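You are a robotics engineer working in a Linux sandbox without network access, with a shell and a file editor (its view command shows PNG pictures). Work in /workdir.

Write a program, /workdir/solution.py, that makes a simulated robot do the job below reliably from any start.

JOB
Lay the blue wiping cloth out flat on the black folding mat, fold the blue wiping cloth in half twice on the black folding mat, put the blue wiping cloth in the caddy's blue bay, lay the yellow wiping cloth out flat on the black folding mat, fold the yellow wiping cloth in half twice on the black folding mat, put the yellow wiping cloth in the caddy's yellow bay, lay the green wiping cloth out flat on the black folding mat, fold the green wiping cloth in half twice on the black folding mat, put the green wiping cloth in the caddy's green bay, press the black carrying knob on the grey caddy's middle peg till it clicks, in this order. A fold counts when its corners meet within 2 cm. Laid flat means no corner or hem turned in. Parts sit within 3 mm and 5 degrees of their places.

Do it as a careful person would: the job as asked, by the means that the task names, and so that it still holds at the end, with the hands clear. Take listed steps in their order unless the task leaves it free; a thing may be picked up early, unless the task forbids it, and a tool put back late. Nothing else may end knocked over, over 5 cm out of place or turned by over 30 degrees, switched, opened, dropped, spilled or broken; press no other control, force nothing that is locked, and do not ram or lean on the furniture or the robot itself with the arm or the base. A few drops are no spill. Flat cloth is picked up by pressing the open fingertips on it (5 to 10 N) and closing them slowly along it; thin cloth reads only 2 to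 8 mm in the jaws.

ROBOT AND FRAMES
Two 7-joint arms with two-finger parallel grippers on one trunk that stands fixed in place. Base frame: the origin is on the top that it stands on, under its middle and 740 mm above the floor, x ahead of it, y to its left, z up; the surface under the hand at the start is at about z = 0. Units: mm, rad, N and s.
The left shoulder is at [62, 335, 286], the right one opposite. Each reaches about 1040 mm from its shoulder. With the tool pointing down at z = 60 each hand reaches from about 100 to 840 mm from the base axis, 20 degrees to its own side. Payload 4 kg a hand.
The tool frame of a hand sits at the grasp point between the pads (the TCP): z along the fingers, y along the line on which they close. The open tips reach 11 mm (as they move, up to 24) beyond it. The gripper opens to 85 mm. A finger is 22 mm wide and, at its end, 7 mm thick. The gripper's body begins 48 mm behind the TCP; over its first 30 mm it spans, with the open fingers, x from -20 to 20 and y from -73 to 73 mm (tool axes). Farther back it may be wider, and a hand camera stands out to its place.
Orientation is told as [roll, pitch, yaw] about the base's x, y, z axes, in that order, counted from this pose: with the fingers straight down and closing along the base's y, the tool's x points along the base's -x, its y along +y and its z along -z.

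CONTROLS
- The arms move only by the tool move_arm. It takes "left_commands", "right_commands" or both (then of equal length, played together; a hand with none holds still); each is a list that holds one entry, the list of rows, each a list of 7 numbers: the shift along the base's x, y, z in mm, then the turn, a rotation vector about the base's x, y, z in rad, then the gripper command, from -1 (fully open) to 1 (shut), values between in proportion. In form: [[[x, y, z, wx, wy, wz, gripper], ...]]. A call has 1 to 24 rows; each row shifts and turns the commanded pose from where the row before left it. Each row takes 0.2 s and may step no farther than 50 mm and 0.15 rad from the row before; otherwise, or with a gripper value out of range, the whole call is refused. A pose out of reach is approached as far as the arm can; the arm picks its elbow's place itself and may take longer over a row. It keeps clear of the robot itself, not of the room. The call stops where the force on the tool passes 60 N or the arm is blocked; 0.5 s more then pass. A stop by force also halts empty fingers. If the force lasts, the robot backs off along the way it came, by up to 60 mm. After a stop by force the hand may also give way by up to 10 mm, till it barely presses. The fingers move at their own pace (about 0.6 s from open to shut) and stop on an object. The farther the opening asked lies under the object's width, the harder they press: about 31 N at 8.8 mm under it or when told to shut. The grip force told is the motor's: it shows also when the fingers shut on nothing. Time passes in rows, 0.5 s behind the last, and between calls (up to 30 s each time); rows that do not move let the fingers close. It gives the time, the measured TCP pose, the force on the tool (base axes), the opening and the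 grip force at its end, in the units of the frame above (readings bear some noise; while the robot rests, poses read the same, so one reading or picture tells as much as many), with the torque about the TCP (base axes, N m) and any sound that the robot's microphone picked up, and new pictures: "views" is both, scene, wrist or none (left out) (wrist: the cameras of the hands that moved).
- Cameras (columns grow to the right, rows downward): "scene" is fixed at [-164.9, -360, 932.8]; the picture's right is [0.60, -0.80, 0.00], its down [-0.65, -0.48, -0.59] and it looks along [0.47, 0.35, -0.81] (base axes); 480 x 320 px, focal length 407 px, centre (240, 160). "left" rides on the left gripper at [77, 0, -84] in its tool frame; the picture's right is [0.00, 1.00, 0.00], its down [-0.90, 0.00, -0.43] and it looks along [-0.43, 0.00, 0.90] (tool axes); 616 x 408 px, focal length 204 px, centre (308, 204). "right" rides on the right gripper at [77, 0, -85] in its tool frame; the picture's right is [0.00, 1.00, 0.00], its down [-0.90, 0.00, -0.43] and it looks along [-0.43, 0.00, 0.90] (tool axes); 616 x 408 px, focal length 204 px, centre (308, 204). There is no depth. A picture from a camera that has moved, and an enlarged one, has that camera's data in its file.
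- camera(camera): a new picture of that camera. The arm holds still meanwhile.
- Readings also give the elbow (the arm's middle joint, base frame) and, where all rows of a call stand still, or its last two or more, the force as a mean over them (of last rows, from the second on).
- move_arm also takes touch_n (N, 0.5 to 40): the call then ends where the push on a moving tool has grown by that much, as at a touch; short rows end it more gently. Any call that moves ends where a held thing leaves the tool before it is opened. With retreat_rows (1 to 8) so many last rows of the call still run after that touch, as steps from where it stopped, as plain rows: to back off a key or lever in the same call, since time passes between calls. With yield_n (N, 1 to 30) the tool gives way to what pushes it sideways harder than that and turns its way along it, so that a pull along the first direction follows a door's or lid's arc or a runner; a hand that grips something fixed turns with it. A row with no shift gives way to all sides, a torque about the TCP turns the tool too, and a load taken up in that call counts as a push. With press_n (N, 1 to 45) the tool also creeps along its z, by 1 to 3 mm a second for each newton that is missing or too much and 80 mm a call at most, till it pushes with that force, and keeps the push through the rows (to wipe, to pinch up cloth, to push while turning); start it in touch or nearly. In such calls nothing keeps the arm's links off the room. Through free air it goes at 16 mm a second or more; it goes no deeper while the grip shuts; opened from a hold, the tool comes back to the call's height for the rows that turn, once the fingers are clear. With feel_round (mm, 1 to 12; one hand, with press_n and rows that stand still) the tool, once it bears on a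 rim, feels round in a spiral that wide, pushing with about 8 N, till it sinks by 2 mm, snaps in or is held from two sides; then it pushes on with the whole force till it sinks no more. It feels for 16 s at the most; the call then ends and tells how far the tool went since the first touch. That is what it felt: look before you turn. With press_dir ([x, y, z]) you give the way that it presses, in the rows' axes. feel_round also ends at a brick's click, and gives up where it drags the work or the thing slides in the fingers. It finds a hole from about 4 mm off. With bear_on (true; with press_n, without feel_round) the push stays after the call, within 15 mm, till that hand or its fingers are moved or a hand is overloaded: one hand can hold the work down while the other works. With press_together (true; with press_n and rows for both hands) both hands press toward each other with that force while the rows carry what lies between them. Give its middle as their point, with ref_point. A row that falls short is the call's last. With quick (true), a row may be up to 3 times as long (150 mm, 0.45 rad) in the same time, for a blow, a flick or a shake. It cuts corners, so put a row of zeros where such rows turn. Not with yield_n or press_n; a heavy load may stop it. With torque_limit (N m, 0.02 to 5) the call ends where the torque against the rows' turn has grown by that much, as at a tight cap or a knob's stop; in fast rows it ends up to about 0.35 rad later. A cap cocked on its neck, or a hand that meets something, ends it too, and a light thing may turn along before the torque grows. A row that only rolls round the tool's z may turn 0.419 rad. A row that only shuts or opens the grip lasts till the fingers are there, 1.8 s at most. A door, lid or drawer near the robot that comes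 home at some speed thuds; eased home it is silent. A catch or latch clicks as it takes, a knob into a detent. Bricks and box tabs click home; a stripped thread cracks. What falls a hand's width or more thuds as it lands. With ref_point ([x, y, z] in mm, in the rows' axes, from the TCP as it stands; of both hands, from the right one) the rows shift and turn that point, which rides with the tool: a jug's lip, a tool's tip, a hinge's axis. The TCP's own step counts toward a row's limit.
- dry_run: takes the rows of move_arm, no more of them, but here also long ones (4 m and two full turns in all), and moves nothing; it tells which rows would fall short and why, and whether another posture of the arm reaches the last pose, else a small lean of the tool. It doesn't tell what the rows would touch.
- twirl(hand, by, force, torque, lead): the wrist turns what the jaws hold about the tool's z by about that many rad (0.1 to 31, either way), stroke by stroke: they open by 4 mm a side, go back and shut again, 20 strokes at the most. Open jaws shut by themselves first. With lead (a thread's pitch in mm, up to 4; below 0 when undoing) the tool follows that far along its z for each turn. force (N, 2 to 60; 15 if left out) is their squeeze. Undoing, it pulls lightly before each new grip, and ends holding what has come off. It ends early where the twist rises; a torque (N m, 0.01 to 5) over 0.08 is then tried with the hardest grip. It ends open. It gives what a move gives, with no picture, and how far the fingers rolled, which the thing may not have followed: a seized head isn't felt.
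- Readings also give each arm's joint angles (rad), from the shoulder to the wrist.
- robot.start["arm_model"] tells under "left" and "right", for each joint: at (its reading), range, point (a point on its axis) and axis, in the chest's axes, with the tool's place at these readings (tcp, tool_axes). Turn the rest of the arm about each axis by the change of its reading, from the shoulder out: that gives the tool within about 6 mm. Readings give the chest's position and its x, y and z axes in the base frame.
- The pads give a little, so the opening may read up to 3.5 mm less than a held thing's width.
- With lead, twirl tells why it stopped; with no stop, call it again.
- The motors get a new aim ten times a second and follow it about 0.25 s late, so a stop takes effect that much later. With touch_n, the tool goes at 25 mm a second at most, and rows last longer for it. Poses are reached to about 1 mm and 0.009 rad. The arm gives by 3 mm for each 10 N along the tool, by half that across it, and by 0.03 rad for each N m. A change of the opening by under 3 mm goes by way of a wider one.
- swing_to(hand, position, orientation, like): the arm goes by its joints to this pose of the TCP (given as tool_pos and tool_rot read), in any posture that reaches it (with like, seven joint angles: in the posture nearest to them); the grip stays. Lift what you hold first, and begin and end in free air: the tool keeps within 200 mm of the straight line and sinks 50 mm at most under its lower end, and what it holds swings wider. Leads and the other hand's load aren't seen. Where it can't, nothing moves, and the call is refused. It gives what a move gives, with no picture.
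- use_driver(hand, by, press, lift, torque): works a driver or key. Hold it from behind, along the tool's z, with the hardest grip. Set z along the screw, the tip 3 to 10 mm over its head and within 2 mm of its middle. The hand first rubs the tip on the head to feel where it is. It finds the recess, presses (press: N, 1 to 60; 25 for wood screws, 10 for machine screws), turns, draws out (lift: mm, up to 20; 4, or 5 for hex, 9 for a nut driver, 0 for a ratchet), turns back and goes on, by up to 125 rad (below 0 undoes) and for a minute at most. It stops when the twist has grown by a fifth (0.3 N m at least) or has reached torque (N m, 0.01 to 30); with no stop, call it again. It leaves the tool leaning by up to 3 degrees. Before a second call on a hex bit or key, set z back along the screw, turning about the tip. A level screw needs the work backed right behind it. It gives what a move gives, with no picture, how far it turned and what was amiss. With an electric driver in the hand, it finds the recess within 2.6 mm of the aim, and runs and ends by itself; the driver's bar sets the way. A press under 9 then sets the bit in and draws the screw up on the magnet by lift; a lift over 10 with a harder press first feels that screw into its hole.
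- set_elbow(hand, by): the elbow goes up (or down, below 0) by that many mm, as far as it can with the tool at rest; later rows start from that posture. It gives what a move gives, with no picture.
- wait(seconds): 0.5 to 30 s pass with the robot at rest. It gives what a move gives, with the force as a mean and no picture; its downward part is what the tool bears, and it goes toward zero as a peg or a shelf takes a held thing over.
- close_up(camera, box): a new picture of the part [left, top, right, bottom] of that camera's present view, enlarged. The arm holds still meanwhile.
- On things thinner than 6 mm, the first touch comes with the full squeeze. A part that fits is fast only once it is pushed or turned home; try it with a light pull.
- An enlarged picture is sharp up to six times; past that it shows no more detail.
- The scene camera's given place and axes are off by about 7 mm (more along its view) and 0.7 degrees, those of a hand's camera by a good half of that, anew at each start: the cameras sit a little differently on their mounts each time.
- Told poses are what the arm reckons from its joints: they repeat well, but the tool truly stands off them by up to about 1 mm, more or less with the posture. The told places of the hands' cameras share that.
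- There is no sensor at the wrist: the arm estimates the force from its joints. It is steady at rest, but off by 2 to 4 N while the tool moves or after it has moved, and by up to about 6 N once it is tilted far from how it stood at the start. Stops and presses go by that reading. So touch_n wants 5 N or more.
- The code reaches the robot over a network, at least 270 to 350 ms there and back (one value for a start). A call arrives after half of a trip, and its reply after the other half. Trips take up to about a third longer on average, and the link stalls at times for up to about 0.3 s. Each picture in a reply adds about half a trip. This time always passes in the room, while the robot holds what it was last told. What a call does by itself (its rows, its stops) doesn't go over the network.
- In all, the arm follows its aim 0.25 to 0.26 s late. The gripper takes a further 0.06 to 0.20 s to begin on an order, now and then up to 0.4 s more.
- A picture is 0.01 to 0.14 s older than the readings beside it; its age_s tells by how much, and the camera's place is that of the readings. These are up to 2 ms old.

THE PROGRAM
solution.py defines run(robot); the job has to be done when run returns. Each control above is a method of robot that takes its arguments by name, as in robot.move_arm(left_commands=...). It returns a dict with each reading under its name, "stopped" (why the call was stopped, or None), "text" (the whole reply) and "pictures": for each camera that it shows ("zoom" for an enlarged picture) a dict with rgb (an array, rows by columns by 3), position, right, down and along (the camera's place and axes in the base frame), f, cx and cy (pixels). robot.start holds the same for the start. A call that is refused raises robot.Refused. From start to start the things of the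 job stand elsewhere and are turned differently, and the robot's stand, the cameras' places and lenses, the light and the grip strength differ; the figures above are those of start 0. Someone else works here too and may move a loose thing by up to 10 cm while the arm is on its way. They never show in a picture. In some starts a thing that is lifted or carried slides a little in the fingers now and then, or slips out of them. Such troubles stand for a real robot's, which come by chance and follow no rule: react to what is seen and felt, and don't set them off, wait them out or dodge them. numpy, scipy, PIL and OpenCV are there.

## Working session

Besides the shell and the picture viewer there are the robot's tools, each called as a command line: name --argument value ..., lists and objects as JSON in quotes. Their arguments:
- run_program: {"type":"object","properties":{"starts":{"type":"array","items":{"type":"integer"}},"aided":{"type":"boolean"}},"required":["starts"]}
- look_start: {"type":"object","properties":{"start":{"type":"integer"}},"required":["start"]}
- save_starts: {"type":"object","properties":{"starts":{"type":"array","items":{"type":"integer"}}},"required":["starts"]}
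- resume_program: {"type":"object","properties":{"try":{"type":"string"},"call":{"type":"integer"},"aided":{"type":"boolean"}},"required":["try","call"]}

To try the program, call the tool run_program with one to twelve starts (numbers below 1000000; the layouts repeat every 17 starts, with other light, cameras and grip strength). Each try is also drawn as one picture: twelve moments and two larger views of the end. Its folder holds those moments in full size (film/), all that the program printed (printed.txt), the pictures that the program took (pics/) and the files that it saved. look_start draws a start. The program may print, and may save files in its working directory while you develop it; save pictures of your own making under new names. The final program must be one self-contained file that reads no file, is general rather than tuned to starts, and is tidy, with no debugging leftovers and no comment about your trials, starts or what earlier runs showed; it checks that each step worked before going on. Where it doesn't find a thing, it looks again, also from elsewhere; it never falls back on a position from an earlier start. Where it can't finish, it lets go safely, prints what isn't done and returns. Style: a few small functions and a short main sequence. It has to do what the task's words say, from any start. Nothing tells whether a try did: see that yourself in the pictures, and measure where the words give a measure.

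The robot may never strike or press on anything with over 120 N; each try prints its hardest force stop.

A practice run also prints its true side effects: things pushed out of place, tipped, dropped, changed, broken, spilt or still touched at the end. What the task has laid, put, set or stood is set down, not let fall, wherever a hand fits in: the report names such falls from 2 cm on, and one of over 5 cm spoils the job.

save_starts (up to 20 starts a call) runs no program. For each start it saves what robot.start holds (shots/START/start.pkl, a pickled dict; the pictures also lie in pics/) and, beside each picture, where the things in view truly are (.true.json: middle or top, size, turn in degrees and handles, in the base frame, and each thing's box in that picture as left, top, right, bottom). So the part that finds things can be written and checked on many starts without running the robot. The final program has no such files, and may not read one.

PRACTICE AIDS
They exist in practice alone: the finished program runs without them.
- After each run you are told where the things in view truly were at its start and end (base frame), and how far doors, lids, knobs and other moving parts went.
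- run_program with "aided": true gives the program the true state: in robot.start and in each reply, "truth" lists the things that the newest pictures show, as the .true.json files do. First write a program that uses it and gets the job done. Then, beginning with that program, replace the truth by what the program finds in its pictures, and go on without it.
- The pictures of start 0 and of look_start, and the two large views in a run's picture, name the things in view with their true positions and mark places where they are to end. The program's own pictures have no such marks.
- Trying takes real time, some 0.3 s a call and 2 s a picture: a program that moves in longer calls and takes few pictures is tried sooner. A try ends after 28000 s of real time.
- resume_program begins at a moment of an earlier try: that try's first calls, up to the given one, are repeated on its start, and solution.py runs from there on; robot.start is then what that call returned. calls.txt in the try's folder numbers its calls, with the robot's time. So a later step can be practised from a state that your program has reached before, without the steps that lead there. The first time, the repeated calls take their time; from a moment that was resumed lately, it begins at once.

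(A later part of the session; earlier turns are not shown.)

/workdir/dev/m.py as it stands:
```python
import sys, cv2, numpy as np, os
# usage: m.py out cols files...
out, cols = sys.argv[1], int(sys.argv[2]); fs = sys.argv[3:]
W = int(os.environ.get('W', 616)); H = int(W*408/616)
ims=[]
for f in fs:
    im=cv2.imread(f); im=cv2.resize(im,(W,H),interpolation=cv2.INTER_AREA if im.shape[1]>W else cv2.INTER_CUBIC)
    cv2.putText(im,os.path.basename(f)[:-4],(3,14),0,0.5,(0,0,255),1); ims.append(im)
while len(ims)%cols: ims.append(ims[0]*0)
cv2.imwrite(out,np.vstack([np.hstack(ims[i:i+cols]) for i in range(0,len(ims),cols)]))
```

run_program --starts '[108,109,110,111,112,113,114,115,116,117,118,119]' --aided false

```text
start 108: the program ran to its end; ended at 823 s after 291 calls; force stops 0; side effects: none; picture: runs/111_start108/film.png
truly, at the start (base frame, mm): blue wiping cloth middle [374.0, -57.0, 20.0], its own corners [[415.0, 31.0, 3.0], [406.0, -72.0, 3.0], [375.0, -175.0, 3.0], [318.0, -11.0, 22.0]], 32% lying open; black folding mat top [360.0, -95.0, 2.0], turned -90.0 degrees; caddy's blue bay top [278.0, 165.0, 4.0], turned -90.0 degrees; yellow wiping cloth middle [275.0, -389.0, 15.0], its own corners [[225.0, -398.0, 25.0], [237.0, -458.0, 1.0], [407.0, -368.0, 4.0], [226.0, -275.0, 5.0]], 43% lying open; caddy's yellow bay top [278.0, 330.0, 4.0], turned -90.0 degrees; green wiping cloth middle [492.0, -421.0, 14.0], its own corners [[391.0, -338.0, 1.0], [535.0, -395.0, 1.0], [592.0, -435.0, 1.0], [520.0, -530.0, 7.0]], 40% lying open; caddy's green bay top [443.0, 165.0, 4.0], turned -90.0 degrees; black carrying knob middle [474.0, 357.0, 29.0], turned -14.0 degrees; glove box middle [670.0, 140.0, 30.0], turned -93.0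 degrees; hairnet box middle [670.0, -460.0, 35.0], turned -87.0 degrees; swab box middle [670.0, -70.0, 23.0], turned -91.0 degrees; hand paste tin middle [670.0, -260.0, 30.0], turned -90.0 degrees; grey caddy middle [360.0, 248.0, 27.0], turned -90.0 degrees
truly, at the end (base frame, mm): blue wiping cloth middle [279.0, 171.0, 7.0], its own corners [[337.0, 229.0, 13.0], [337.0, 224.0, 6.0], [340.0, 227.0, 5.0], [334.0, 230.0, 5.0]], 27% lying open; black folding mat top [360.0, -95.0, 2.0], turned -90.0 degrees; caddy's blue bay top [278.0, 165.0, 4.0], turned -90.0 degrees; yellow wiping cloth middle [275.0, -123.0, 13.0], its own corners [[243.0, 25.0, 17.0], [253.0, -54.0, 25.0], [345.0, -222.0, 7.0], [324.0, -160.0, 3.0]], 28% lying open; caddy's yellow bay top [278.0, 330.0, 4.0], turned -90.0 degrees; green wiping cloth middle [422.0, -239.0, 13.0], its own corners [[335.0, -195.0, 7.0], [495.0, -225.0, 3.0], [402.0, -363.0, 1.0], [401.0, -202.0, 5.0]], 32% lying open; caddy's green bay top [443.0, 165.0, 4.0], turned -90.0 degrees; black carrying knob middle [474.0, 357.0, 29.0], turned -14.0 degrees; grey caddy middle [360.0, 248.0, 27.0], turned -90.0 degrees; glove box middle [670.0, 140.0, 30.0], turned -93.0 degrees; swab box middle [670.0, -70.0, 23.0], turned -91.0 degrees
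Stopped: two cloths hang together and will not come apart. Not done: folding and stowing the yellow cloth, folding and stowing the green cloth, pressing the knob on.

start 109: the program ran to its end; ended at 1273 s after 471 calls; force stops 0; side effects: none; picture: runs/111_start109/film.png
truly, at the start (base frame, mm): blue wiping cloth middle [342.0, -68.0, 16.0], its own corners [[394.0, 14.0, 3.0], [400.0, -107.0, 4.0], [337.0, -195.0, 3.0], [310.0, -10.0, 3.0]], 41% lying open; black folding mat top [360.0, -95.0, 2.0], turned -90.0 degrees; caddy's blue bay top [278.0, 165.0, 4.0], turned -90.0 degrees; yellow wiping cloth middle [242.0, -366.0, 15.0], its own corners [[189.0, -378.0, 14.0], [237.0, -451.0, 1.0], [284.0, -270.0, 1.0], [160.0, -277.0, 1.0]], 39% lying open; caddy's yellow bay top [278.0, 330.0, 4.0], turned -90.0 degrees; green wiping cloth middle [507.0, -389.0, 16.0], its own corners [[385.0, -335.0, 3.0], [544.0, -330.0, 1.0], [587.0, -367.0, 1.0], [547.0, -503.0, 7.0]], 39% lying open; caddy's green bay top [443.0, 165.0, 4.0], turned -90.0 degrees; black carrying knob middle [475.0, 313.0, 29.0], turned -21.0 degrees; grey caddy middle [360.0, 248.0, 27.0], turned -90.0 degrees; glove box middle [670.0, 140.0, 30.0], turned -93.0 degrees; hand paste tin middle [670.0, -260.0, 30.0], turned -90.0 degrees; hairnet box middle [670.0, -460.0, 35.0], turned -87.0 degrees; swab box middle [670.0, -70.0, 23.0], turned -91.0 degrees
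truly, at the end (base frame, mm): blue wiping cloth middle [282.0, 171.0, 7.0], its own corners [[338.0, 228.0, 5.0], [333.0, 232.0, 14.0], [341.0, 229.0, 6.0], [340.0, 227.0, 5.0]], 27% lying open; black folding mat top [360.0, -95.0, 2.0], turned -90.0 degrees; caddy's blue bay top [277.0, 166.0, 4.0], turned -90.0 degrees; yellow wiping cloth middle [274.0, 336.0, 7.0], its own corners [[331.0, 394.0, 5.0], [322.0, 394.0, 16.0], [329.0, 393.0, 5.0], [331.0, 392.0, 5.0]], 27% lying open; caddy's yellow bay top [277.0, 331.0, 4.0], turned -90.0 degrees; green wiping cloth middle [439.0, 168.0, 7.0], its own corners [[387.0, 232.0, 8.0], [388.0, 228.0, 7.0], [382.0, 226.0, 12.0], [386.0, 231.0, 9.0]], 26% lying open; caddy's green bay top [442.0, 166.0, 4.0], turned -90.0 degrees; black carrying knob middle [360.0, 248.0, 63.0], turned -21.0 degrees; grey caddy middle [360.0, 248.0, 27.0], turned -90.0 degrees; hairnet box middle [670.0, -460.0, 35.0], turned -87.0 degrees; hand paste tin middle [670.0, -260.0, 30.0], turned -90.0 degrees; glove box middle [670.0, 140.0, 30.0], turned -93.0 degrees

start 110: the program ran to its end; ended at 1464 s after 532 calls; force stops 0; side effects: none; picture: runs/111_start110/film.png
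truly, at the start (base frame, mm): blue wiping cloth middle [361.0, -55.0, 16.0], its own corners [[411.0, 36.0, 3.0], [421.0, -78.0, 3.0], [356.0, -182.0, 3.0], [312.0, -21.0, 3.0]], 44% lying open; black folding mat top [360.0, -95.0, 2.0], turned -90.0 degrees; caddy's blue bay top [278.0, 166.0, 4.0], turned -90.0 degrees; yellow wiping cloth middle [262.0, -342.0, 20.0], its own corners [[208.0, -341.0, 13.0], [224.0, -433.0, 9.0], [354.0, -282.0, 1.0], [231.0, -246.0, 1.0]], 35% lying open; caddy's yellow bay top [278.0, 331.0, 4.0], turned -90.0 degrees; green wiping cloth middle [489.0, -428.0, 15.0], its own corners [[395.0, -331.0, 2.0], [532.0, -385.0, 1.0], [581.0, -450.0, 1.0], [477.0, -552.0, 5.0]], 41% lying open; caddy's green bay top [443.0, 166.0, 4.0], turned -90.0 degrees; black carrying knob middle [510.0, 385.0, 29.0], turned -56.0 degrees; glove box middle [670.0, 140.0, 30.0], turned -93.0 degrees; swab box middle [670.0, -70.0, 23.0], turned -91.0 degrees; hairnet box middle [670.0, -460.0, 35.0], turned -87.0 degrees; hand paste tin middle [670.0, -260.0, 30.0], turned -90.0 degrees; grey caddy middle [360.0, 248.0, 27.0], turned -90.0 degrees
truly, at the end (base frame, mm): blue wiping cloth middle [281.0, 177.0, 7.0], its own corners [[343.0, 232.0, 5.0], [336.0, 233.0, 5.0], [336.0, 236.0, 11.0], [339.0, 234.0, 6.0]], 26% lying open; black folding mat top [360.0, -95.0, 2.0], turned -90.0 degrees; caddy's blue bay top [277.0, 167.0, 4.0], turned -90.0 degrees; yellow wiping cloth middle [279.0, 345.0, 7.0], its own corners [[331.0, 404.0, 19.0], [332.0, 402.0, 5.0], [341.0, 399.0, 5.0], [335.0, 404.0, 15.0]], 27% lying open; green wiping cloth middle [438.0, 167.0, 7.0], its own corners [[380.0, 223.0, 12.0], [383.0, 226.0, 13.0], [384.0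, 229.0, 6.0], [384.0, 224.0, 5.0]], 27% lying open; caddy's green bay top [442.0, 167.0, 4.0], turned -90.0 degrees; black carrying knob middle [359.0, 250.0, 63.0], turned -56.0 degrees; grey caddy middle [359.0, 250.0, 27.0], turned -90.0 degrees; hairnet box middle [670.0, -460.0, 35.0], turned -87.0 degrees; hand paste tin middle [670.0, -260.0, 30.0], turned -90.0 degrees; glove box middle [670.0, 140.0, 30.0], turned -93.0 degrees

start 111: the program ran to its end; ended at 3128 s after 1210 calls; force stops 0; side effects: none; picture: runs/111_start111/film.png
truly, at the start (base frame, mm): blue wiping cloth middle [348.0, -61.0, 18.0], its own corners [[416.0, 16.0, 3.0], [400.0, -90.0, 3.0], [339.0, -179.0, 9.0], [314.0, -16.0, 3.0]], 39% lying open; black folding mat top [360.0, -95.0, 2.0], turned -90.0 degrees; caddy's blue bay top [278.0, 165.0, 4.0], turned -90.0 degrees; yellow wiping cloth middle [266.0, -385.0, 14.0], its own corners [[183.0, -419.0, 16.0], [220.0, -466.0, 1.0], [388.0, -343.0, 1.0], [211.0, -273.0, 1.0]], 42% lying open; caddy's yellow bay top [278.0, 330.0, 4.0], turned -90.0 degrees; green wiping cloth middle [461.0, -359.0, 18.0], its own corners [[383.0, -287.0, 31.0], [505.0, -300.0, 1.0], [546.0, -341.0, 1.0], [501.0, -475.0, 5.0]], 34% lying open; caddy's green bay top [443.0, 165.0, 4.0], turned -90.0 degrees; black carrying knob middle [424.0, 351.0, 29.0], turned 86.0 degrees; glove box middle [670.0, 140.0, 30.0], turned -93.0 degrees; swab box middle [670.0, -70.0, 23.0], turned -91.0 degrees; grey caddy middle [360.0, 248.0, 27.0], turned -90.0 degrees; hand paste tin middle [670.0, -260.0, 30.0], turned -90.0 degrees; hairnet box middle [670.0, -460.0, 35.0], turned -87.0 degrees
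truly, at the end (base frame, mm): blue wiping cloth middle [279.0, 173.0, 7.0], its own corners [[338.0, 232.0, 5.0], [335.0, 233.0, 5.0], [329.0, 233.0, 16.0], [336.0, 232.0, 15.0]], 26% lying open; black folding mat top [360.0, -95.0, 2.0], turned -90.0 degrees; caddy's blue bay top [278.0, 165.0, 4.0], turned -90.0 degrees; yellow wiping cloth middle [363.0, -90.0, 4.0], its own corners [[240.0, -203.0, 3.0], [464.0, -200.0, 3.0], [483.0, 30.0, 4.0], [242.0, 31.0, 3.0]], 94% lying open; caddy's yellow bay top [278.0, 330.0, 4.0], turned -90.0 degrees; green wiping cloth middle [458.0, -360.0, 16.0], its own corners [[342.0, -303.0, 1.0], [505.0, -299.0, 1.0], [545.0, -341.0, 1.0], [503.0, -477.0, 6.0]], 42% lying open; caddy's green bay top [443.0, 165.0, 4.0], turned -90.0 degrees; black carrying knob middle [424.0, 351.0, 29.0], turned 86.0 degrees; hairnet box middle [670.0, -460.0, 35.0], turned -87.0 degrees; grey caddy middle [360.0, 248.0, 27.0], turned -90.0 degrees; hand paste tin middle [670.0, -260.0, 30.0], turned -90.0 degrees; glove box middle [670.0, 140.0, 30.0], turned -93.0 degrees
Stopped: the yellow cloth would not lie flat. Not done: folding and stowing the yellow cloth, folding and stowing the green cloth, pressing the knob on.

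start 112: the program ran to its end; ended at 1041 s after 376 calls; force stops 0; side effects: none; picture: runs/111_start112/film.png
truly, at the start (base frame, mm): blue wiping cloth middle [326.0, -63.0, 16.0], its own corners [[389.0, 8.0, 3.0], [378.0, -103.0, 3.0], [307.0, -188.0, 3.0], [291.0, -23.0, 5.0]], 41% lying open; black folding mat top [360.0, -95.0, 2.0], turned -90.0 degrees; caddy's blue bay top [278.0, 165.0, 4.0], turned -90.0 degrees; yellow wiping cloth middle [253.0, -357.0, 15.0], its own corners [[184.0, -376.0, 25.0], [223.0, -452.0, 1.0], [373.0, -290.0, 2.0], [204.0, -260.0, 1.0]], 42% lying open; caddy's yellow bay top [278.0, 330.0, 4.0], turned -90.0 degrees; green wiping cloth middle [505.0, -365.0, 17.0], its own corners [[393.0, -302.0, 1.0], [545.0, -318.0, 1.0], [592.0, -353.0, 1.0], [546.0, -483.0, 1.0]], 39% lying open; caddy's green bay top [443.0, 165.0, 4.0], turned -90.0 degrees; black carrying knob middle [480.0, 354.0, 29.0], turned 91.0 degrees; hand paste tin middle [670.0, -260.0, 30.0], turned -90.0 degrees; glove box middle [670.0, 140.0, 30.0], turned -93.0 degrees; hairnet box middle [670.0, -460.0, 35.0], turned -87.0 degrees; swab box middle [670.0, -70.0, 23.0], turned -91.0 degrees; grey caddy middle [360.0, 248.0, 27.0], turned -90.0 degrees
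truly, at the end (base frame, mm): blue wiping cloth middle [275.0, 171.0, 7.0], its own corners [[335.0, 232.0, 5.0], [322.0, 226.0, 19.0], [338.0, 223.0, 8.0], [335.0, 232.0, 5.0]], 26% lying open; black folding mat top [360.0, -95.0, 2.0], turned -90.0 degrees; caddy's blue bay top [277.0, 166.0, 4.0], turned -90.0 degrees; yellow wiping cloth middle [274.0, 331.0, 7.0], its own corners [[330.0, 382.0, 16.0], [326.0, 385.0, 5.0], [337.0, 386.0, 6.0], [331.0, 385.0, 17.0]], 27% lying open; caddy's yellow bay top [278.0, 331.0, 4.0], turned -90.0 degrees; green wiping cloth middle [438.0, 168.0, 7.0], its own corners [[380.0, 222.0, 9.0], [379.0, 224.0, 8.0], [378.0, 220.0, 16.0], [393.0, 224.0, 7.0]], 26% lying open; caddy's green bay top [442.0, 166.0, 4.0], turned -90.0 degrees; black carrying knob middle [360.0, 248.0, 63.0], turned 90.0 degrees; grey caddy middle [360.0, 248.0, 27.0], turned -90.0 degrees; hairnet box middle [670.0, -460.0, 35.0], turned -87.0 degrees; hand paste tin middle [670.0, -260.0, 30.0], turned -90.0 degrees; glove box middle [670.0, 140.0, 30.0], turned -93.0 degrees

start 113: the program ran to its end; ended at 1026 s after 370 calls; force stops 0; side effects: none; picture: runs/111_start113/film.png
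truly, at the start (base frame, mm): blue wiping cloth middle [344.0, -61.0, 17.0], its own corners [[392.0, 33.0, 3.0], [395.0, -99.0, 4.0], [367.0, -183.0, 7.0], [296.0, -14.0, 3.0]], 40% lying open; black folding mat top [360.0, -95.0, 2.0], turned -90.0 degrees; caddy's blue bay top [278.0, 165.0, 4.0], turned -90.0 degrees; yellow wiping cloth middle [272.0, -370.0, 14.0], its own corners [[187.0, -371.0, 1.0], [208.0, -444.0, 1.0], [371.0, -325.0, 1.0], [228.0, -249.0, 5.0]], 46% lying open; caddy's yellow bay top [278.0, 330.0, 4.0], turned -90.0 degrees; green wiping cloth middle [501.0, -436.0, 15.0], its own corners [[388.0, -363.0, 1.0], [531.0, -388.0, 1.0], [592.0, -434.0, 1.0], [510.0, -556.0, 7.0]], 39% lying open; caddy's green bay top [443.0, 165.0, 4.0], turned -90.0 degrees; black carrying knob middle [423.0, 280.0, 29.0], turned -14.0 degrees; hairnet box middle [670.0, -460.0, 35.0], turned -87.0 degrees; glove box middle [670.0, 140.0, 30.0], turned -93.0 degrees; swab box middle [670.0, -70.0, 23.0], turned -91.0 degrees; grey caddy middle [360.0, 248.0, 27.0], turned -90.0 degrees; hand paste tin middle [670.0, -260.0, 30.0], turned -90.0 degrees
truly, at the end (base frame, mm): blue wiping cloth middle [276.0, 171.0, 7.0], its own corners [[338.0, 226.0, 6.0], [334.0, 227.0, 5.0], [326.0, 228.0, 13.0], [334.0, 228.0, 13.0]], 27% lying open; black folding mat top [360.0, -95.0, 2.0], turned -90.0 degrees; caddy's blue bay top [277.0, 165.0, 4.0], turned -90.0 degrees; yellow wiping cloth middle [271.0, 336.0, 7.0], its own corners [[332.0, 395.0, 13.0], [329.0, 382.0, 13.0], [324.0, 384.0, 13.0], [330.0, 397.0, 5.0]], 27% lying open; caddy's yellow bay top [278.0, 330.0, 4.0], turned -90.0 degrees; green wiping cloth middle [436.0, 167.0, 7.0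], its own corners [[375.0, 230.0, 5.0], [382.0, 217.0, 11.0], [385.0, 221.0, 7.0], [377.0, 231.0, 5.0]], 28% lying open; caddy's green bay top [442.0, 165.0, 4.0], turned -90.0 degrees; black carrying knob middle [360.0, 248.0, 63.0], turned -14.0 degrees; grey caddy middle [360.0, 248.0, 27.0], turned -90.0 degrees; hairnet box middle [670.0, -460.0, 35.0], turned -87.0 degrees; hand paste tin middle [670.0, -260.0, 30.0], turned -90.0 degrees; glove box middle [670.0, 140.0, 30.0], turned -93.0 degrees

start 114: the program ran to its end; ended at 1181 s after 431 calls; force stops 0; side effects: none; picture: runs/111_start114/film.png
truly, at the start (base frame, mm): blue wiping cloth middle [322.0, -119.0, 16.0], its own corners [[384.0, -26.0, 3.0], [365.0, -140.0, 3.0], [355.0, -238.0, 11.0], [269.0, -97.0, 3.0]], 41% lying open; black folding mat top [360.0, -95.0, 2.0], turned -90.0 degrees; caddy's blue bay top [278.0, 165.0, 4.0], turned -90.0 degrees; yellow wiping cloth middle [283.0, -373.0, 12.0], its own corners [[241.0, -398.0, 8.0], [246.0, -473.0, 1.0], [379.0, -304.0, 1.0], [217.0, -260.0, 4.0]], 47% lying open; caddy's yellow bay top [278.0, 330.0, 4.0], turned -90.0 degrees; green wiping cloth middle [507.0, -407.0, 16.0], its own corners [[395.0, -330.0, 1.0], [545.0, -373.0, 1.0], [611.0, -416.0, 1.0], [503.0, -520.0, 6.0]], 39% lying open; caddy's green bay top [443.0, 165.0, 4.0], turned -90.0 degrees; black carrying knob middle [417.0, 306.0, 29.0], turned 75.0 degrees; glove box middle [670.0, 140.0, 30.0], turned -93.0 degrees; swab box middle [670.0, -70.0, 23.0], turned -91.0 degrees; hand paste tin middle [670.0, -260.0, 30.0], turned -90.0 degrees; grey caddy middle [360.0, 248.0, 27.0], turned -90.0 degrees; hairnet box middle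 [670.0, -460.0, 35.0], turned -87.0 degrees
truly, at the end (base frame, mm): blue wiping cloth middle [283.0, 171.0, 8.0], its own corners [[342.0, 227.0, 9.0], [337.0, 225.0, 7.0], [337.0, 228.0, 5.0], [341.0, 229.0, 9.0]], 27% lying open; black folding mat top [360.0, -95.0, 2.0], turned -90.0 degrees; caddy's blue bay top [278.0, 165.0, 4.0], turned -90.0 degrees; yellow wiping cloth middle [279.0, 343.0, 7.0], its own corners [[343.0, 391.0, 14.0], [331.0, 393.0, 13.0], [335.0, 408.0, 5.0], [337.0, 405.0, 6.0]], 28% lying open; caddy's yellow bay top [278.0, 330.0, 4.0], turned -90.0 degrees; green wiping cloth middle [440.0, 170.0, 7.0], its own corners [[382.0, 233.0, 6.0], [384.0, 227.0, 6.0], [383.0, 228.0, 5.0], [384.0, 223.0, 8.0]], 27% lying open; caddy's green bay top [443.0, 165.0, 4.0], turned -90.0 degrees; black carrying knob middle [360.0, 248.0, 63.0], turned 75.0 degrees; grey caddy middle [360.0, 248.0, 27.0], turned -90.0 degrees; hairnet box middle [670.0, -460.0, 35.0], turned -87.0 degrees; hand paste tin middle [670.0, -260.0, 30.0], turned -90.0 degrees; glove box middle [670.0, 140.0, 30.0], turned -93.0 degrees

start 115: the program ran to its end; ended at 2722 s after 1042 calls; force stops 0; side effects: none; picture: runs/111_start115/film.png
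truly, at the start (base frame, mm): blue wiping cloth middle [366.0, -52.0, 18.0], its own corners [[398.0, 32.0, 3.0], [431.0, -91.0, 3.0], [403.0, -107.0, 13.0], [326.0, -14.0, 3.0]], 33% lying open; black folding mat top [360.0, -95.0, 2.0], turned -90.0 degrees; caddy's blue bay top [278.0, 165.0, 4.0], turned -90.0 degrees; yellow wiping cloth middle [261.0, -361.0, 15.0], its own corners [[202.0, -364.0, 15.0], [218.0, -454.0, 1.0], [342.0, -287.0, 1.0], [216.0, -246.0, 4.0]], 41% lying open; caddy's yellow bay top [278.0, 330.0, 4.0], turned -90.0 degrees; green wiping cloth middle [476.0, -349.0, 14.0], its own corners [[403.0, -265.0, 5.0], [513.0, -309.0, 1.0], [572.0, -333.0, 1.0], [498.0, -465.0, 6.0]], 37% lying open; caddy's green bay top [443.0, 165.0, 4.0], turned -90.0 degrees; black carrying knob middle [493.0, 373.0, 29.0], turned -53.0 degrees; glove box middle [670.0, 140.0, 30.0], turned -93.0 degrees; hand paste tin middle [670.0, -260.0, 30.0], turned -90.0 degrees; swab box middle [670.0, -70.0, 23.0], turned -91.0 degrees; hairnet box middle [670.0, -460.0, 35.0], turned -87.0 degrees; grey caddy middle [360.0, 248.0, 27.0], turned -90.0 degrees
truly, at the end (base frame, mm): blue wiping cloth middle [349.0, -36.0, 6.0], its own corners [[289.0, 24.0, 3.0], [289.0, 15.0, 10.0], [290.0, 19.0, 10.0], [289.0, 18.0, 3.0]], 26% lying open; black folding mat top [360.0, -95.0, 2.0], turned -90.0 degrees; caddy's blue bay top [278.0, 165.0, 4.0], turned -90.0 degrees; yellow wiping cloth middle [261.0, -361.0, 15.0], its own corners [[202.0, -364.0, 15.0], [218.0, -454.0, 1.0], [342.0, -287.0, 1.0], [215.0, -247.0, 4.0]], 41% lying open; caddy's yellow bay top [278.0, 330.0, 4.0], turned -90.0 degrees; green wiping cloth middle [476.0, -349.0, 14.0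], its own corners [[403.0, -265.0, 5.0], [513.0, -309.0, 1.0], [572.0, -333.0, 1.0], [498.0, -466.0, 6.0]], 37% lying open; caddy's green bay top [443.0, 165.0, 4.0], turned -90.0 degrees; black carrying knob middle [493.0, 373.0, 29.0], turned -53.0 degrees; grey caddy middle [360.0, 248.0, 27.0], turned -90.0 degrees; hairnet box middle [670.0, -460.0, 35.0], turned -87.0 degrees; hand paste tin middle [670.0, -260.0, 30.0], turned -90.0 degrees; glove box middle [670.0, 140.0, 30.0], turned -93.0 degrees
Stopped: the knob was not found. Not done: folding and stowing the blue cloth, folding and stowing the yellow cloth, folding and stowing the green cloth, pressing the knob on.

start 116: the program ran to its end; ended at 3048 s after 1118 calls; force stops 0; side effects: none; picture: runs/111_start116/film.png
truly, at the start (base frame, mm): blue wiping cloth middle [319.0, -78.0, 17.0], its own corners [[386.0, 1.0, 3.0], [354.0, -95.0, 3.0], [305.0, -214.0, 31.0], [276.0, -33.0, 3.0]], 40% lying open; black folding mat top [310.0, -95.0, 2.0], turned -90.0 degrees; caddy's blue bay top [228.0, 165.0, 4.0], turned -90.0 degrees; yellow wiping cloth middle [195.0, -398.0, 15.0], its own corners [[142.0, -400.0, 20.0], [166.0, -466.0, 1.0], [321.0, -356.0, 1.0], [161.0, -288.0, 2.0]], 39% lying open; caddy's yellow bay top [228.0, 330.0, 4.0], turned -90.0 degrees; green wiping cloth middle [449.0, -397.0, 16.0], its own corners [[330.0, -329.0, 1.0], [484.0, -328.0, 1.0], [545.0, -393.0, 1.0], [457.0, -519.0, 7.0]], 41% lying open; caddy's green bay top [393.0, 165.0, 4.0], turned -90.0 degrees; black carrying knob middle [490.0, 304.0, 26.0], turned -108.0 degrees; swab box middle [620.0, -70.0, 23.0], turned -91.0 degrees; glove box middle [620.0, 140.0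, 30.0], turned -93.0 degrees; hairnet box middle [620.0, -460.0, 35.0], turned -87.0 degrees; hand paste tin middle [620.0, -260.0, 30.0], turned -90.0 degrees; grey caddy middle [310.0, 248.0, 27.0], turned -90.0 degrees
truly, at the end (base frame, mm): blue wiping cloth middle [234.0, 173.0, 7.0], its own corners [[298.0, 224.0, 6.0], [299.0, 222.0, 6.0], [297.0, 221.0, 5.0], [281.0, 234.0, 8.0]], 26% lying open; black folding mat top [310.0, -95.0, 2.0], turned -90.0 degrees; caddy's blue bay top [228.0, 165.0, 4.0], turned -90.0 degrees; yellow wiping cloth middle [382.0, -64.0, 7.0], its own corners [[460.0, -197.0, 16.0], [476.0, -22.0, 14.0], [320.0, -20.0, 5.0], [284.0, -119.0, 3.0]], 65% lying open; caddy's yellow bay top [228.0, 330.0, 4.0], turned -90.0 degrees; green wiping cloth middle [450.0, -397.0, 16.0], its own corners [[338.0, -316.0, 1.0], [484.0, -328.0, 1.0], [545.0, -393.0, 1.0], [458.0, -521.0, 8.0]], 41% lying open; caddy's green bay top [393.0, 165.0, 4.0], turned -90.0 degrees; black carrying knob middle [490.0, 304.0, 26.0], turned -108.0 degrees; hairnet box middle [620.0, -460.0, 35.0], turned -87.0 degrees; hand paste tin middle [620.0, -260.0, 30.0], turned -90.0 degrees; grey caddy middle [310.0, 248.0, 27.0], turned -90.0 degrees; swab box middle [620.0, -70.0, 23.0], turned -91.0 degrees; glove box middle [620.0, 140.0, 30.0], turned -93.0 degrees
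Stopped: the yellow cloth would not lie flat. Not done: folding and stowing the yellow cloth, folding and stowing the green cloth, pressing the knob on.

start 117: the program ran to its end; ended at 1273 s after 460 calls; force stops 0; side effects: none; picture: runs/111_start117/film.png
truly, at the start (base frame, mm): blue wiping cloth middle [356.0, -57.0, 18.0], its own corners [[413.0, 34.0, 3.0], [431.0, -84.0, 3.0], [382.0, -93.0, 12.0], [320.0, -31.0, 3.0]], 34% lying open; black folding mat top [360.0, -95.0, 2.0], turned -90.0 degrees; caddy's blue bay top [278.0, 165.0, 4.0], turned -90.0 degrees; yellow wiping cloth middle [276.0, -395.0, 16.0], its own corners [[226.0, -404.0, 10.0], [245.0, -495.0, 7.0], [409.0, -354.0, 2.0], [220.0, -290.0, 1.0]], 45% lying open; caddy's yellow bay top [278.0, 330.0, 4.0], turned -90.0 degrees; green wiping cloth middle [484.0, -408.0, 18.0], its own corners [[420.0, -322.0, 20.0], [528.0, -356.0, 1.0], [576.0, -426.0, 1.0], [499.0, -522.0, 6.0]], 34% lying open; caddy's green bay top [443.0, 165.0, 4.0], turned -90.0 degrees; black carrying knob middle [409.0, 321.0, 29.0], turned 124.0 degrees; glove box middle [670.0, 140.0, 30.0], turned -93.0 degrees; swab box middle [670.0, -70.0, 23.0], turned -91.0 degrees; hand paste tin middle [670.0, -260.0, 30.0], turned -90.0 degrees; hairnet box middle [670.0, -460.0, 35.0], turned -87.0 degrees; grey caddy middle [360.0, 248.0, 27.0], turned -90.0 degrees
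truly, at the end (base frame, mm): blue wiping cloth middle [276.0, 167.0, 8.0], its own corners [[336.0, 229.0, 5.0], [330.0, 228.0, 6.0], [337.0, 218.0, 11.0], [322.0, 222.0, 15.0]], 28% lying open; black folding mat top [360.0, -95.0, 2.0], turned -90.0 degrees; caddy's blue bay top [277.0, 165.0, 4.0], turned -90.0 degrees; yellow wiping cloth middle [281.0, 336.0, 8.0], its own corners [[346.0, 381.0, 10.0], [336.0, 385.0, 10.0], [342.0, 393.0, 5.0], [340.0, 391.0, 6.0]], 26% lying open; caddy's yellow bay top [278.0, 330.0, 4.0], turned -90.0 degrees; green wiping cloth middle [433.0, 171.0, 7.0], its own corners [[381.0, 237.0, 8.0], [375.0, 227.0, 5.0], [372.0, 226.0, 5.0], [379.0, 222.0, 15.0]], 27% lying open; caddy's green bay top [442.0, 165.0, 4.0], turned -90.0 degrees; black carrying knob middle [360.0, 248.0, 63.0], turned 125.0 degrees; grey caddy middle [360.0, 248.0, 27.0], turned -90.0 degrees; hairnet box middle [670.0, -460.0, 35.0], turned -87.0 degrees; hand paste tin middle [670.0, -260.0, 30.0], turned -90.0 degrees; glove box middle [670.0, 140.0, 30.0], turned -93.0 degrees

start 118: the program ran to its end; ended at 1076 s after 389 calls; force stops 0; side effects: none; picture: runs/111_start118/film.png
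truly, at the start (base frame, mm): blue wiping cloth middle [382.0, -69.0, 17.0], its own corners [[461.0, -6.0, 3.0], [442.0, -111.0, 3.0], [359.0, -199.0, 3.0], [341.0, -18.0, 3.0]], 43% lying open; black folding mat top [360.0, -95.0, 2.0], turned -90.0 degrees; caddy's blue bay top [278.0, 165.0, 4.0], turned -90.0 degrees; yellow wiping cloth middle [256.0, -346.0, 16.0], its own corners [[209.0, -352.0, 18.0], [220.0, -447.0, 1.0], [360.0, -290.0, 1.0], [189.0, -246.0, 3.0]], 41% lying open; caddy's yellow bay top [278.0, 330.0, 4.0], turned -90.0 degrees; green wiping cloth middle [494.0, -443.0, 16.0], its own corners [[365.0, -417.0, 2.0], [513.0, -388.0, 1.0], [582.0, -390.0, 1.0], [530.0, -519.0, 1.0]], 38% lying open; caddy's green bay top [443.0, 165.0, 4.0], turned -90.0 degrees; black carrying knob middle [377.0, 332.0, 29.0], turned 37.0 degrees; hairnet box middle [670.0, -460.0, 35.0], turned -87.0 degrees; hand paste tin middle [670.0, -260.0, 30.0], turned -90.0 degrees; glove box middle [670.0, 140.0, 30.0], turned -93.0 degrees; swab box middle [670.0, -70.0, 23.0], turned -91.0 degrees; grey caddy middle [360.0, 248.0, 27.0], turned -90.0 degrees
truly, at the end (base frame, mm): blue wiping cloth middle [279.0, 177.0, 7.0], its own corners [[336.0, 233.0, 5.0], [330.0, 234.0, 20.0], [340.0, 235.0, 9.0], [340.0, 231.0, 5.0]], 28% lying open; black folding mat top [360.0, -95.0, 2.0], turned -90.0 degrees; caddy's blue bay top [278.0, 165.0, 4.0], turned -90.0 degrees; yellow wiping cloth middle [273.0, 341.0, 7.0], its own corners [[334.0, 396.0, 8.0], [324.0, 397.0, 9.0], [324.0, 406.0, 5.0], [330.0, 402.0, 5.0]], 27% lying open; caddy's yellow bay top [277.0, 330.0, 4.0], turned -90.0 degrees; green wiping cloth middle [428.0, 171.0, 7.0], its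 own corners [[371.0, 229.0, 13.0], [372.0, 230.0, 13.0], [376.0, 234.0, 10.0], [375.0, 228.0, 5.0]], 27% lying open; caddy's green bay top [443.0, 165.0, 4.0], turned -90.0 degrees; black carrying knob middle [360.0, 248.0, 63.0], turned 37.0 degrees; grey caddy middle [360.0, 248.0, 27.0], turned -90.0 degrees; hairnet box middle [670.0, -460.0, 35.0], turned -87.0 degrees; hand paste tin middle [670.0, -260.0, 30.0], turned -90.0 degrees; glove box middle [670.0, 140.0, 30.0], turned -93.0 degrees

start 119: the program ran to its end; ended at 1316 s after 468 calls; force stops 0; side effects: none; picture: runs/111_start119/film.png
truly, at the start (base frame, mm): blue wiping cloth middle [311.0, -80.0, 17.0], its own corners [[380.0, 11.0, 3.0], [357.0, -106.0, 3.0], [292.0, -200.0, 23.0], [257.0, -50.0, 3.0]], 40% lying open; black folding mat top [360.0, -95.0, 2.0], turned -90.0 degrees; caddy's blue bay top [278.0, 166.0, 4.0], turned -90.0 degrees; yellow wiping cloth middle [267.0, -376.0, 16.0], its own corners [[228.0, -382.0, 1.0], [260.0, -469.0, 2.0], [338.0, -311.0, 1.0], [189.0, -277.0, 3.0]], 41% lying open; caddy's yellow bay top [278.0, 331.0, 4.0], turned -90.0 degrees; green wiping cloth middle [505.0, -386.0, 14.0], its own corners [[393.0, -314.0, 1.0], [535.0, -343.0, 1.0], [596.0, -387.0, 1.0], [523.0, -507.0, 7.0]], 40% lying open; caddy's green bay top [443.0, 166.0, 4.0], turned -90.0 degrees; black carrying knob middle [510.0, 359.0, 29.0], turned -4.0 degrees; glove box middle [670.0, 140.0, 30.0], turned -93.0 degrees; swab box middle [670.0, -70.0, 23.0], turned -91.0 degrees; hairnet box middle [670.0, -460.0, 35.0], turned -87.0 degrees; hand paste tin middle [670.0, -260.0, 30.0], turned -90.0 degrees; grey caddy middle [360.0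, 248.0, 27.0], turned -90.0 degrees
truly, at the end (base frame, mm): blue wiping cloth middle [278.0, 168.0, 7.0], its own corners [[339.0, 225.0, 11.0], [327.0, 226.0, 14.0], [334.0, 227.0, 5.0], [337.0, 225.0, 5.0]], 27% lying open; black folding mat top [360.0, -95.0, 2.0], turned -90.0 degrees; caddy's blue bay top [277.0, 166.0, 4.0], turned -90.0 degrees; yellow wiping cloth middle [277.0, 333.0, 6.0], its own corners [[334.0, 391.0, 8.0], [328.0, 392.0, 8.0], [333.0, 390.0, 5.0], [334.0, 389.0, 5.0]], 26% lying open; caddy's yellow bay top [277.0, 331.0, 4.0], turned -90.0 degrees; green wiping cloth middle [434.0, 168.0, 8.0], its own corners [[388.0, 233.0, 10.0], [373.0, 224.0, 5.0], [373.0, 227.0, 5.0], [383.0, 221.0, 11.0]], 26% lying open; caddy's green bay top [442.0, 166.0, 4.0], turned -90.0 degrees; black carrying knob middle [360.0, 249.0, 63.0], turned -4.0 degrees; grey caddy middle [360.0, 249.0, 27.0], turned -90.0 degrees; hairnet box middle [670.0, -460.0, 35.0], turned -87.0 degrees; hand paste tin middle [670.0, -260.0, 30.0], turned -90.0 degrees; glove box middle [670.0, 140.0, 30.0], turned -93.0 degrees
```

```bash
cd /workdir; nproc; for s in 111 115 116; do ls runs/111_start$s/pics/*.png | wc -l; ls runs/111_start$s/pics/*.png | tail -8 | tr '\n' ' '; echo; done; W=400 python3 dev/m.py v/a.png 4 $(ls runs/111_start115/pics/*.png | sort -t/ -k4 -n | tail -12); grep -n "knob" src/b_see.py src/c_look.py
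```

```text
2
129
runs/111_start111/pics/920_zoom.png runs/111_start111/pics/934_zoom.png runs/111_start111/pics/945_zoom.png runs/111_start111/pics/952_zoom.png runs/111_start111/pics/961_zoom.png runs/111_start111/pics/968_zoom.png runs/111_start111/pics/983_zoom.png runs/111_start111/pics/994_zoom.png 
143
runs/111_start115/pics/934_zoom.png runs/111_start115/pics/942_zoom.png runs/111_start115/pics/951_zoom.png runs/111_start115/pics/958_zoom.png runs/111_start115/pics/967_zoom.png runs/111_start115/pics/980_zoom.png runs/111_start115/pics/983_zoom.png runs/111_start115/pics/985_zoom.png 
122
runs/111_start116/pics/926_zoom.png runs/111_start116/pics/936_zoom.png runs/111_start116/pics/953_zoom.png runs/111_start116/pics/955_zoom.png runs/111_start116/pics/965_zoom.png runs/111_start116/pics/975_zoom.png runs/111_start116/pics/985_zoom.png runs/111_start116/pics/994_zoom.png 
src/b_see.py:102:def find_knob(picture, centre, half, least):
src/c_look.py:72:        self.hands, self.knob, self.others, self.clearings = hands, None, [], 0
src/c_look.py:115:    def see_knob(self):
src/c_look.py:116:        """The knob, measured from near by; it is looked for from afar unless it still stands where it was."""
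src/c_look.py:119:                return find_knob(look(self.hands, "left", rough, 55, 51, 150, 1), rough, 55, 0.43)
src/c_look.py:122:            return measure(find_knob(look(self.hands, "left", place, 230, turned=1), place, 230, 0.2))
src/c_look.py:125:        self.knob = measure(self.knob)
src/c_look.py:126:        if self.knob is None:
src/c_look.py:127:            self.knob = search("the knob", around(self.caddy + 40 * X, 120) + around(self.caddy + 80, 60), find)
src/c_look.py:128:        return self.knob
```

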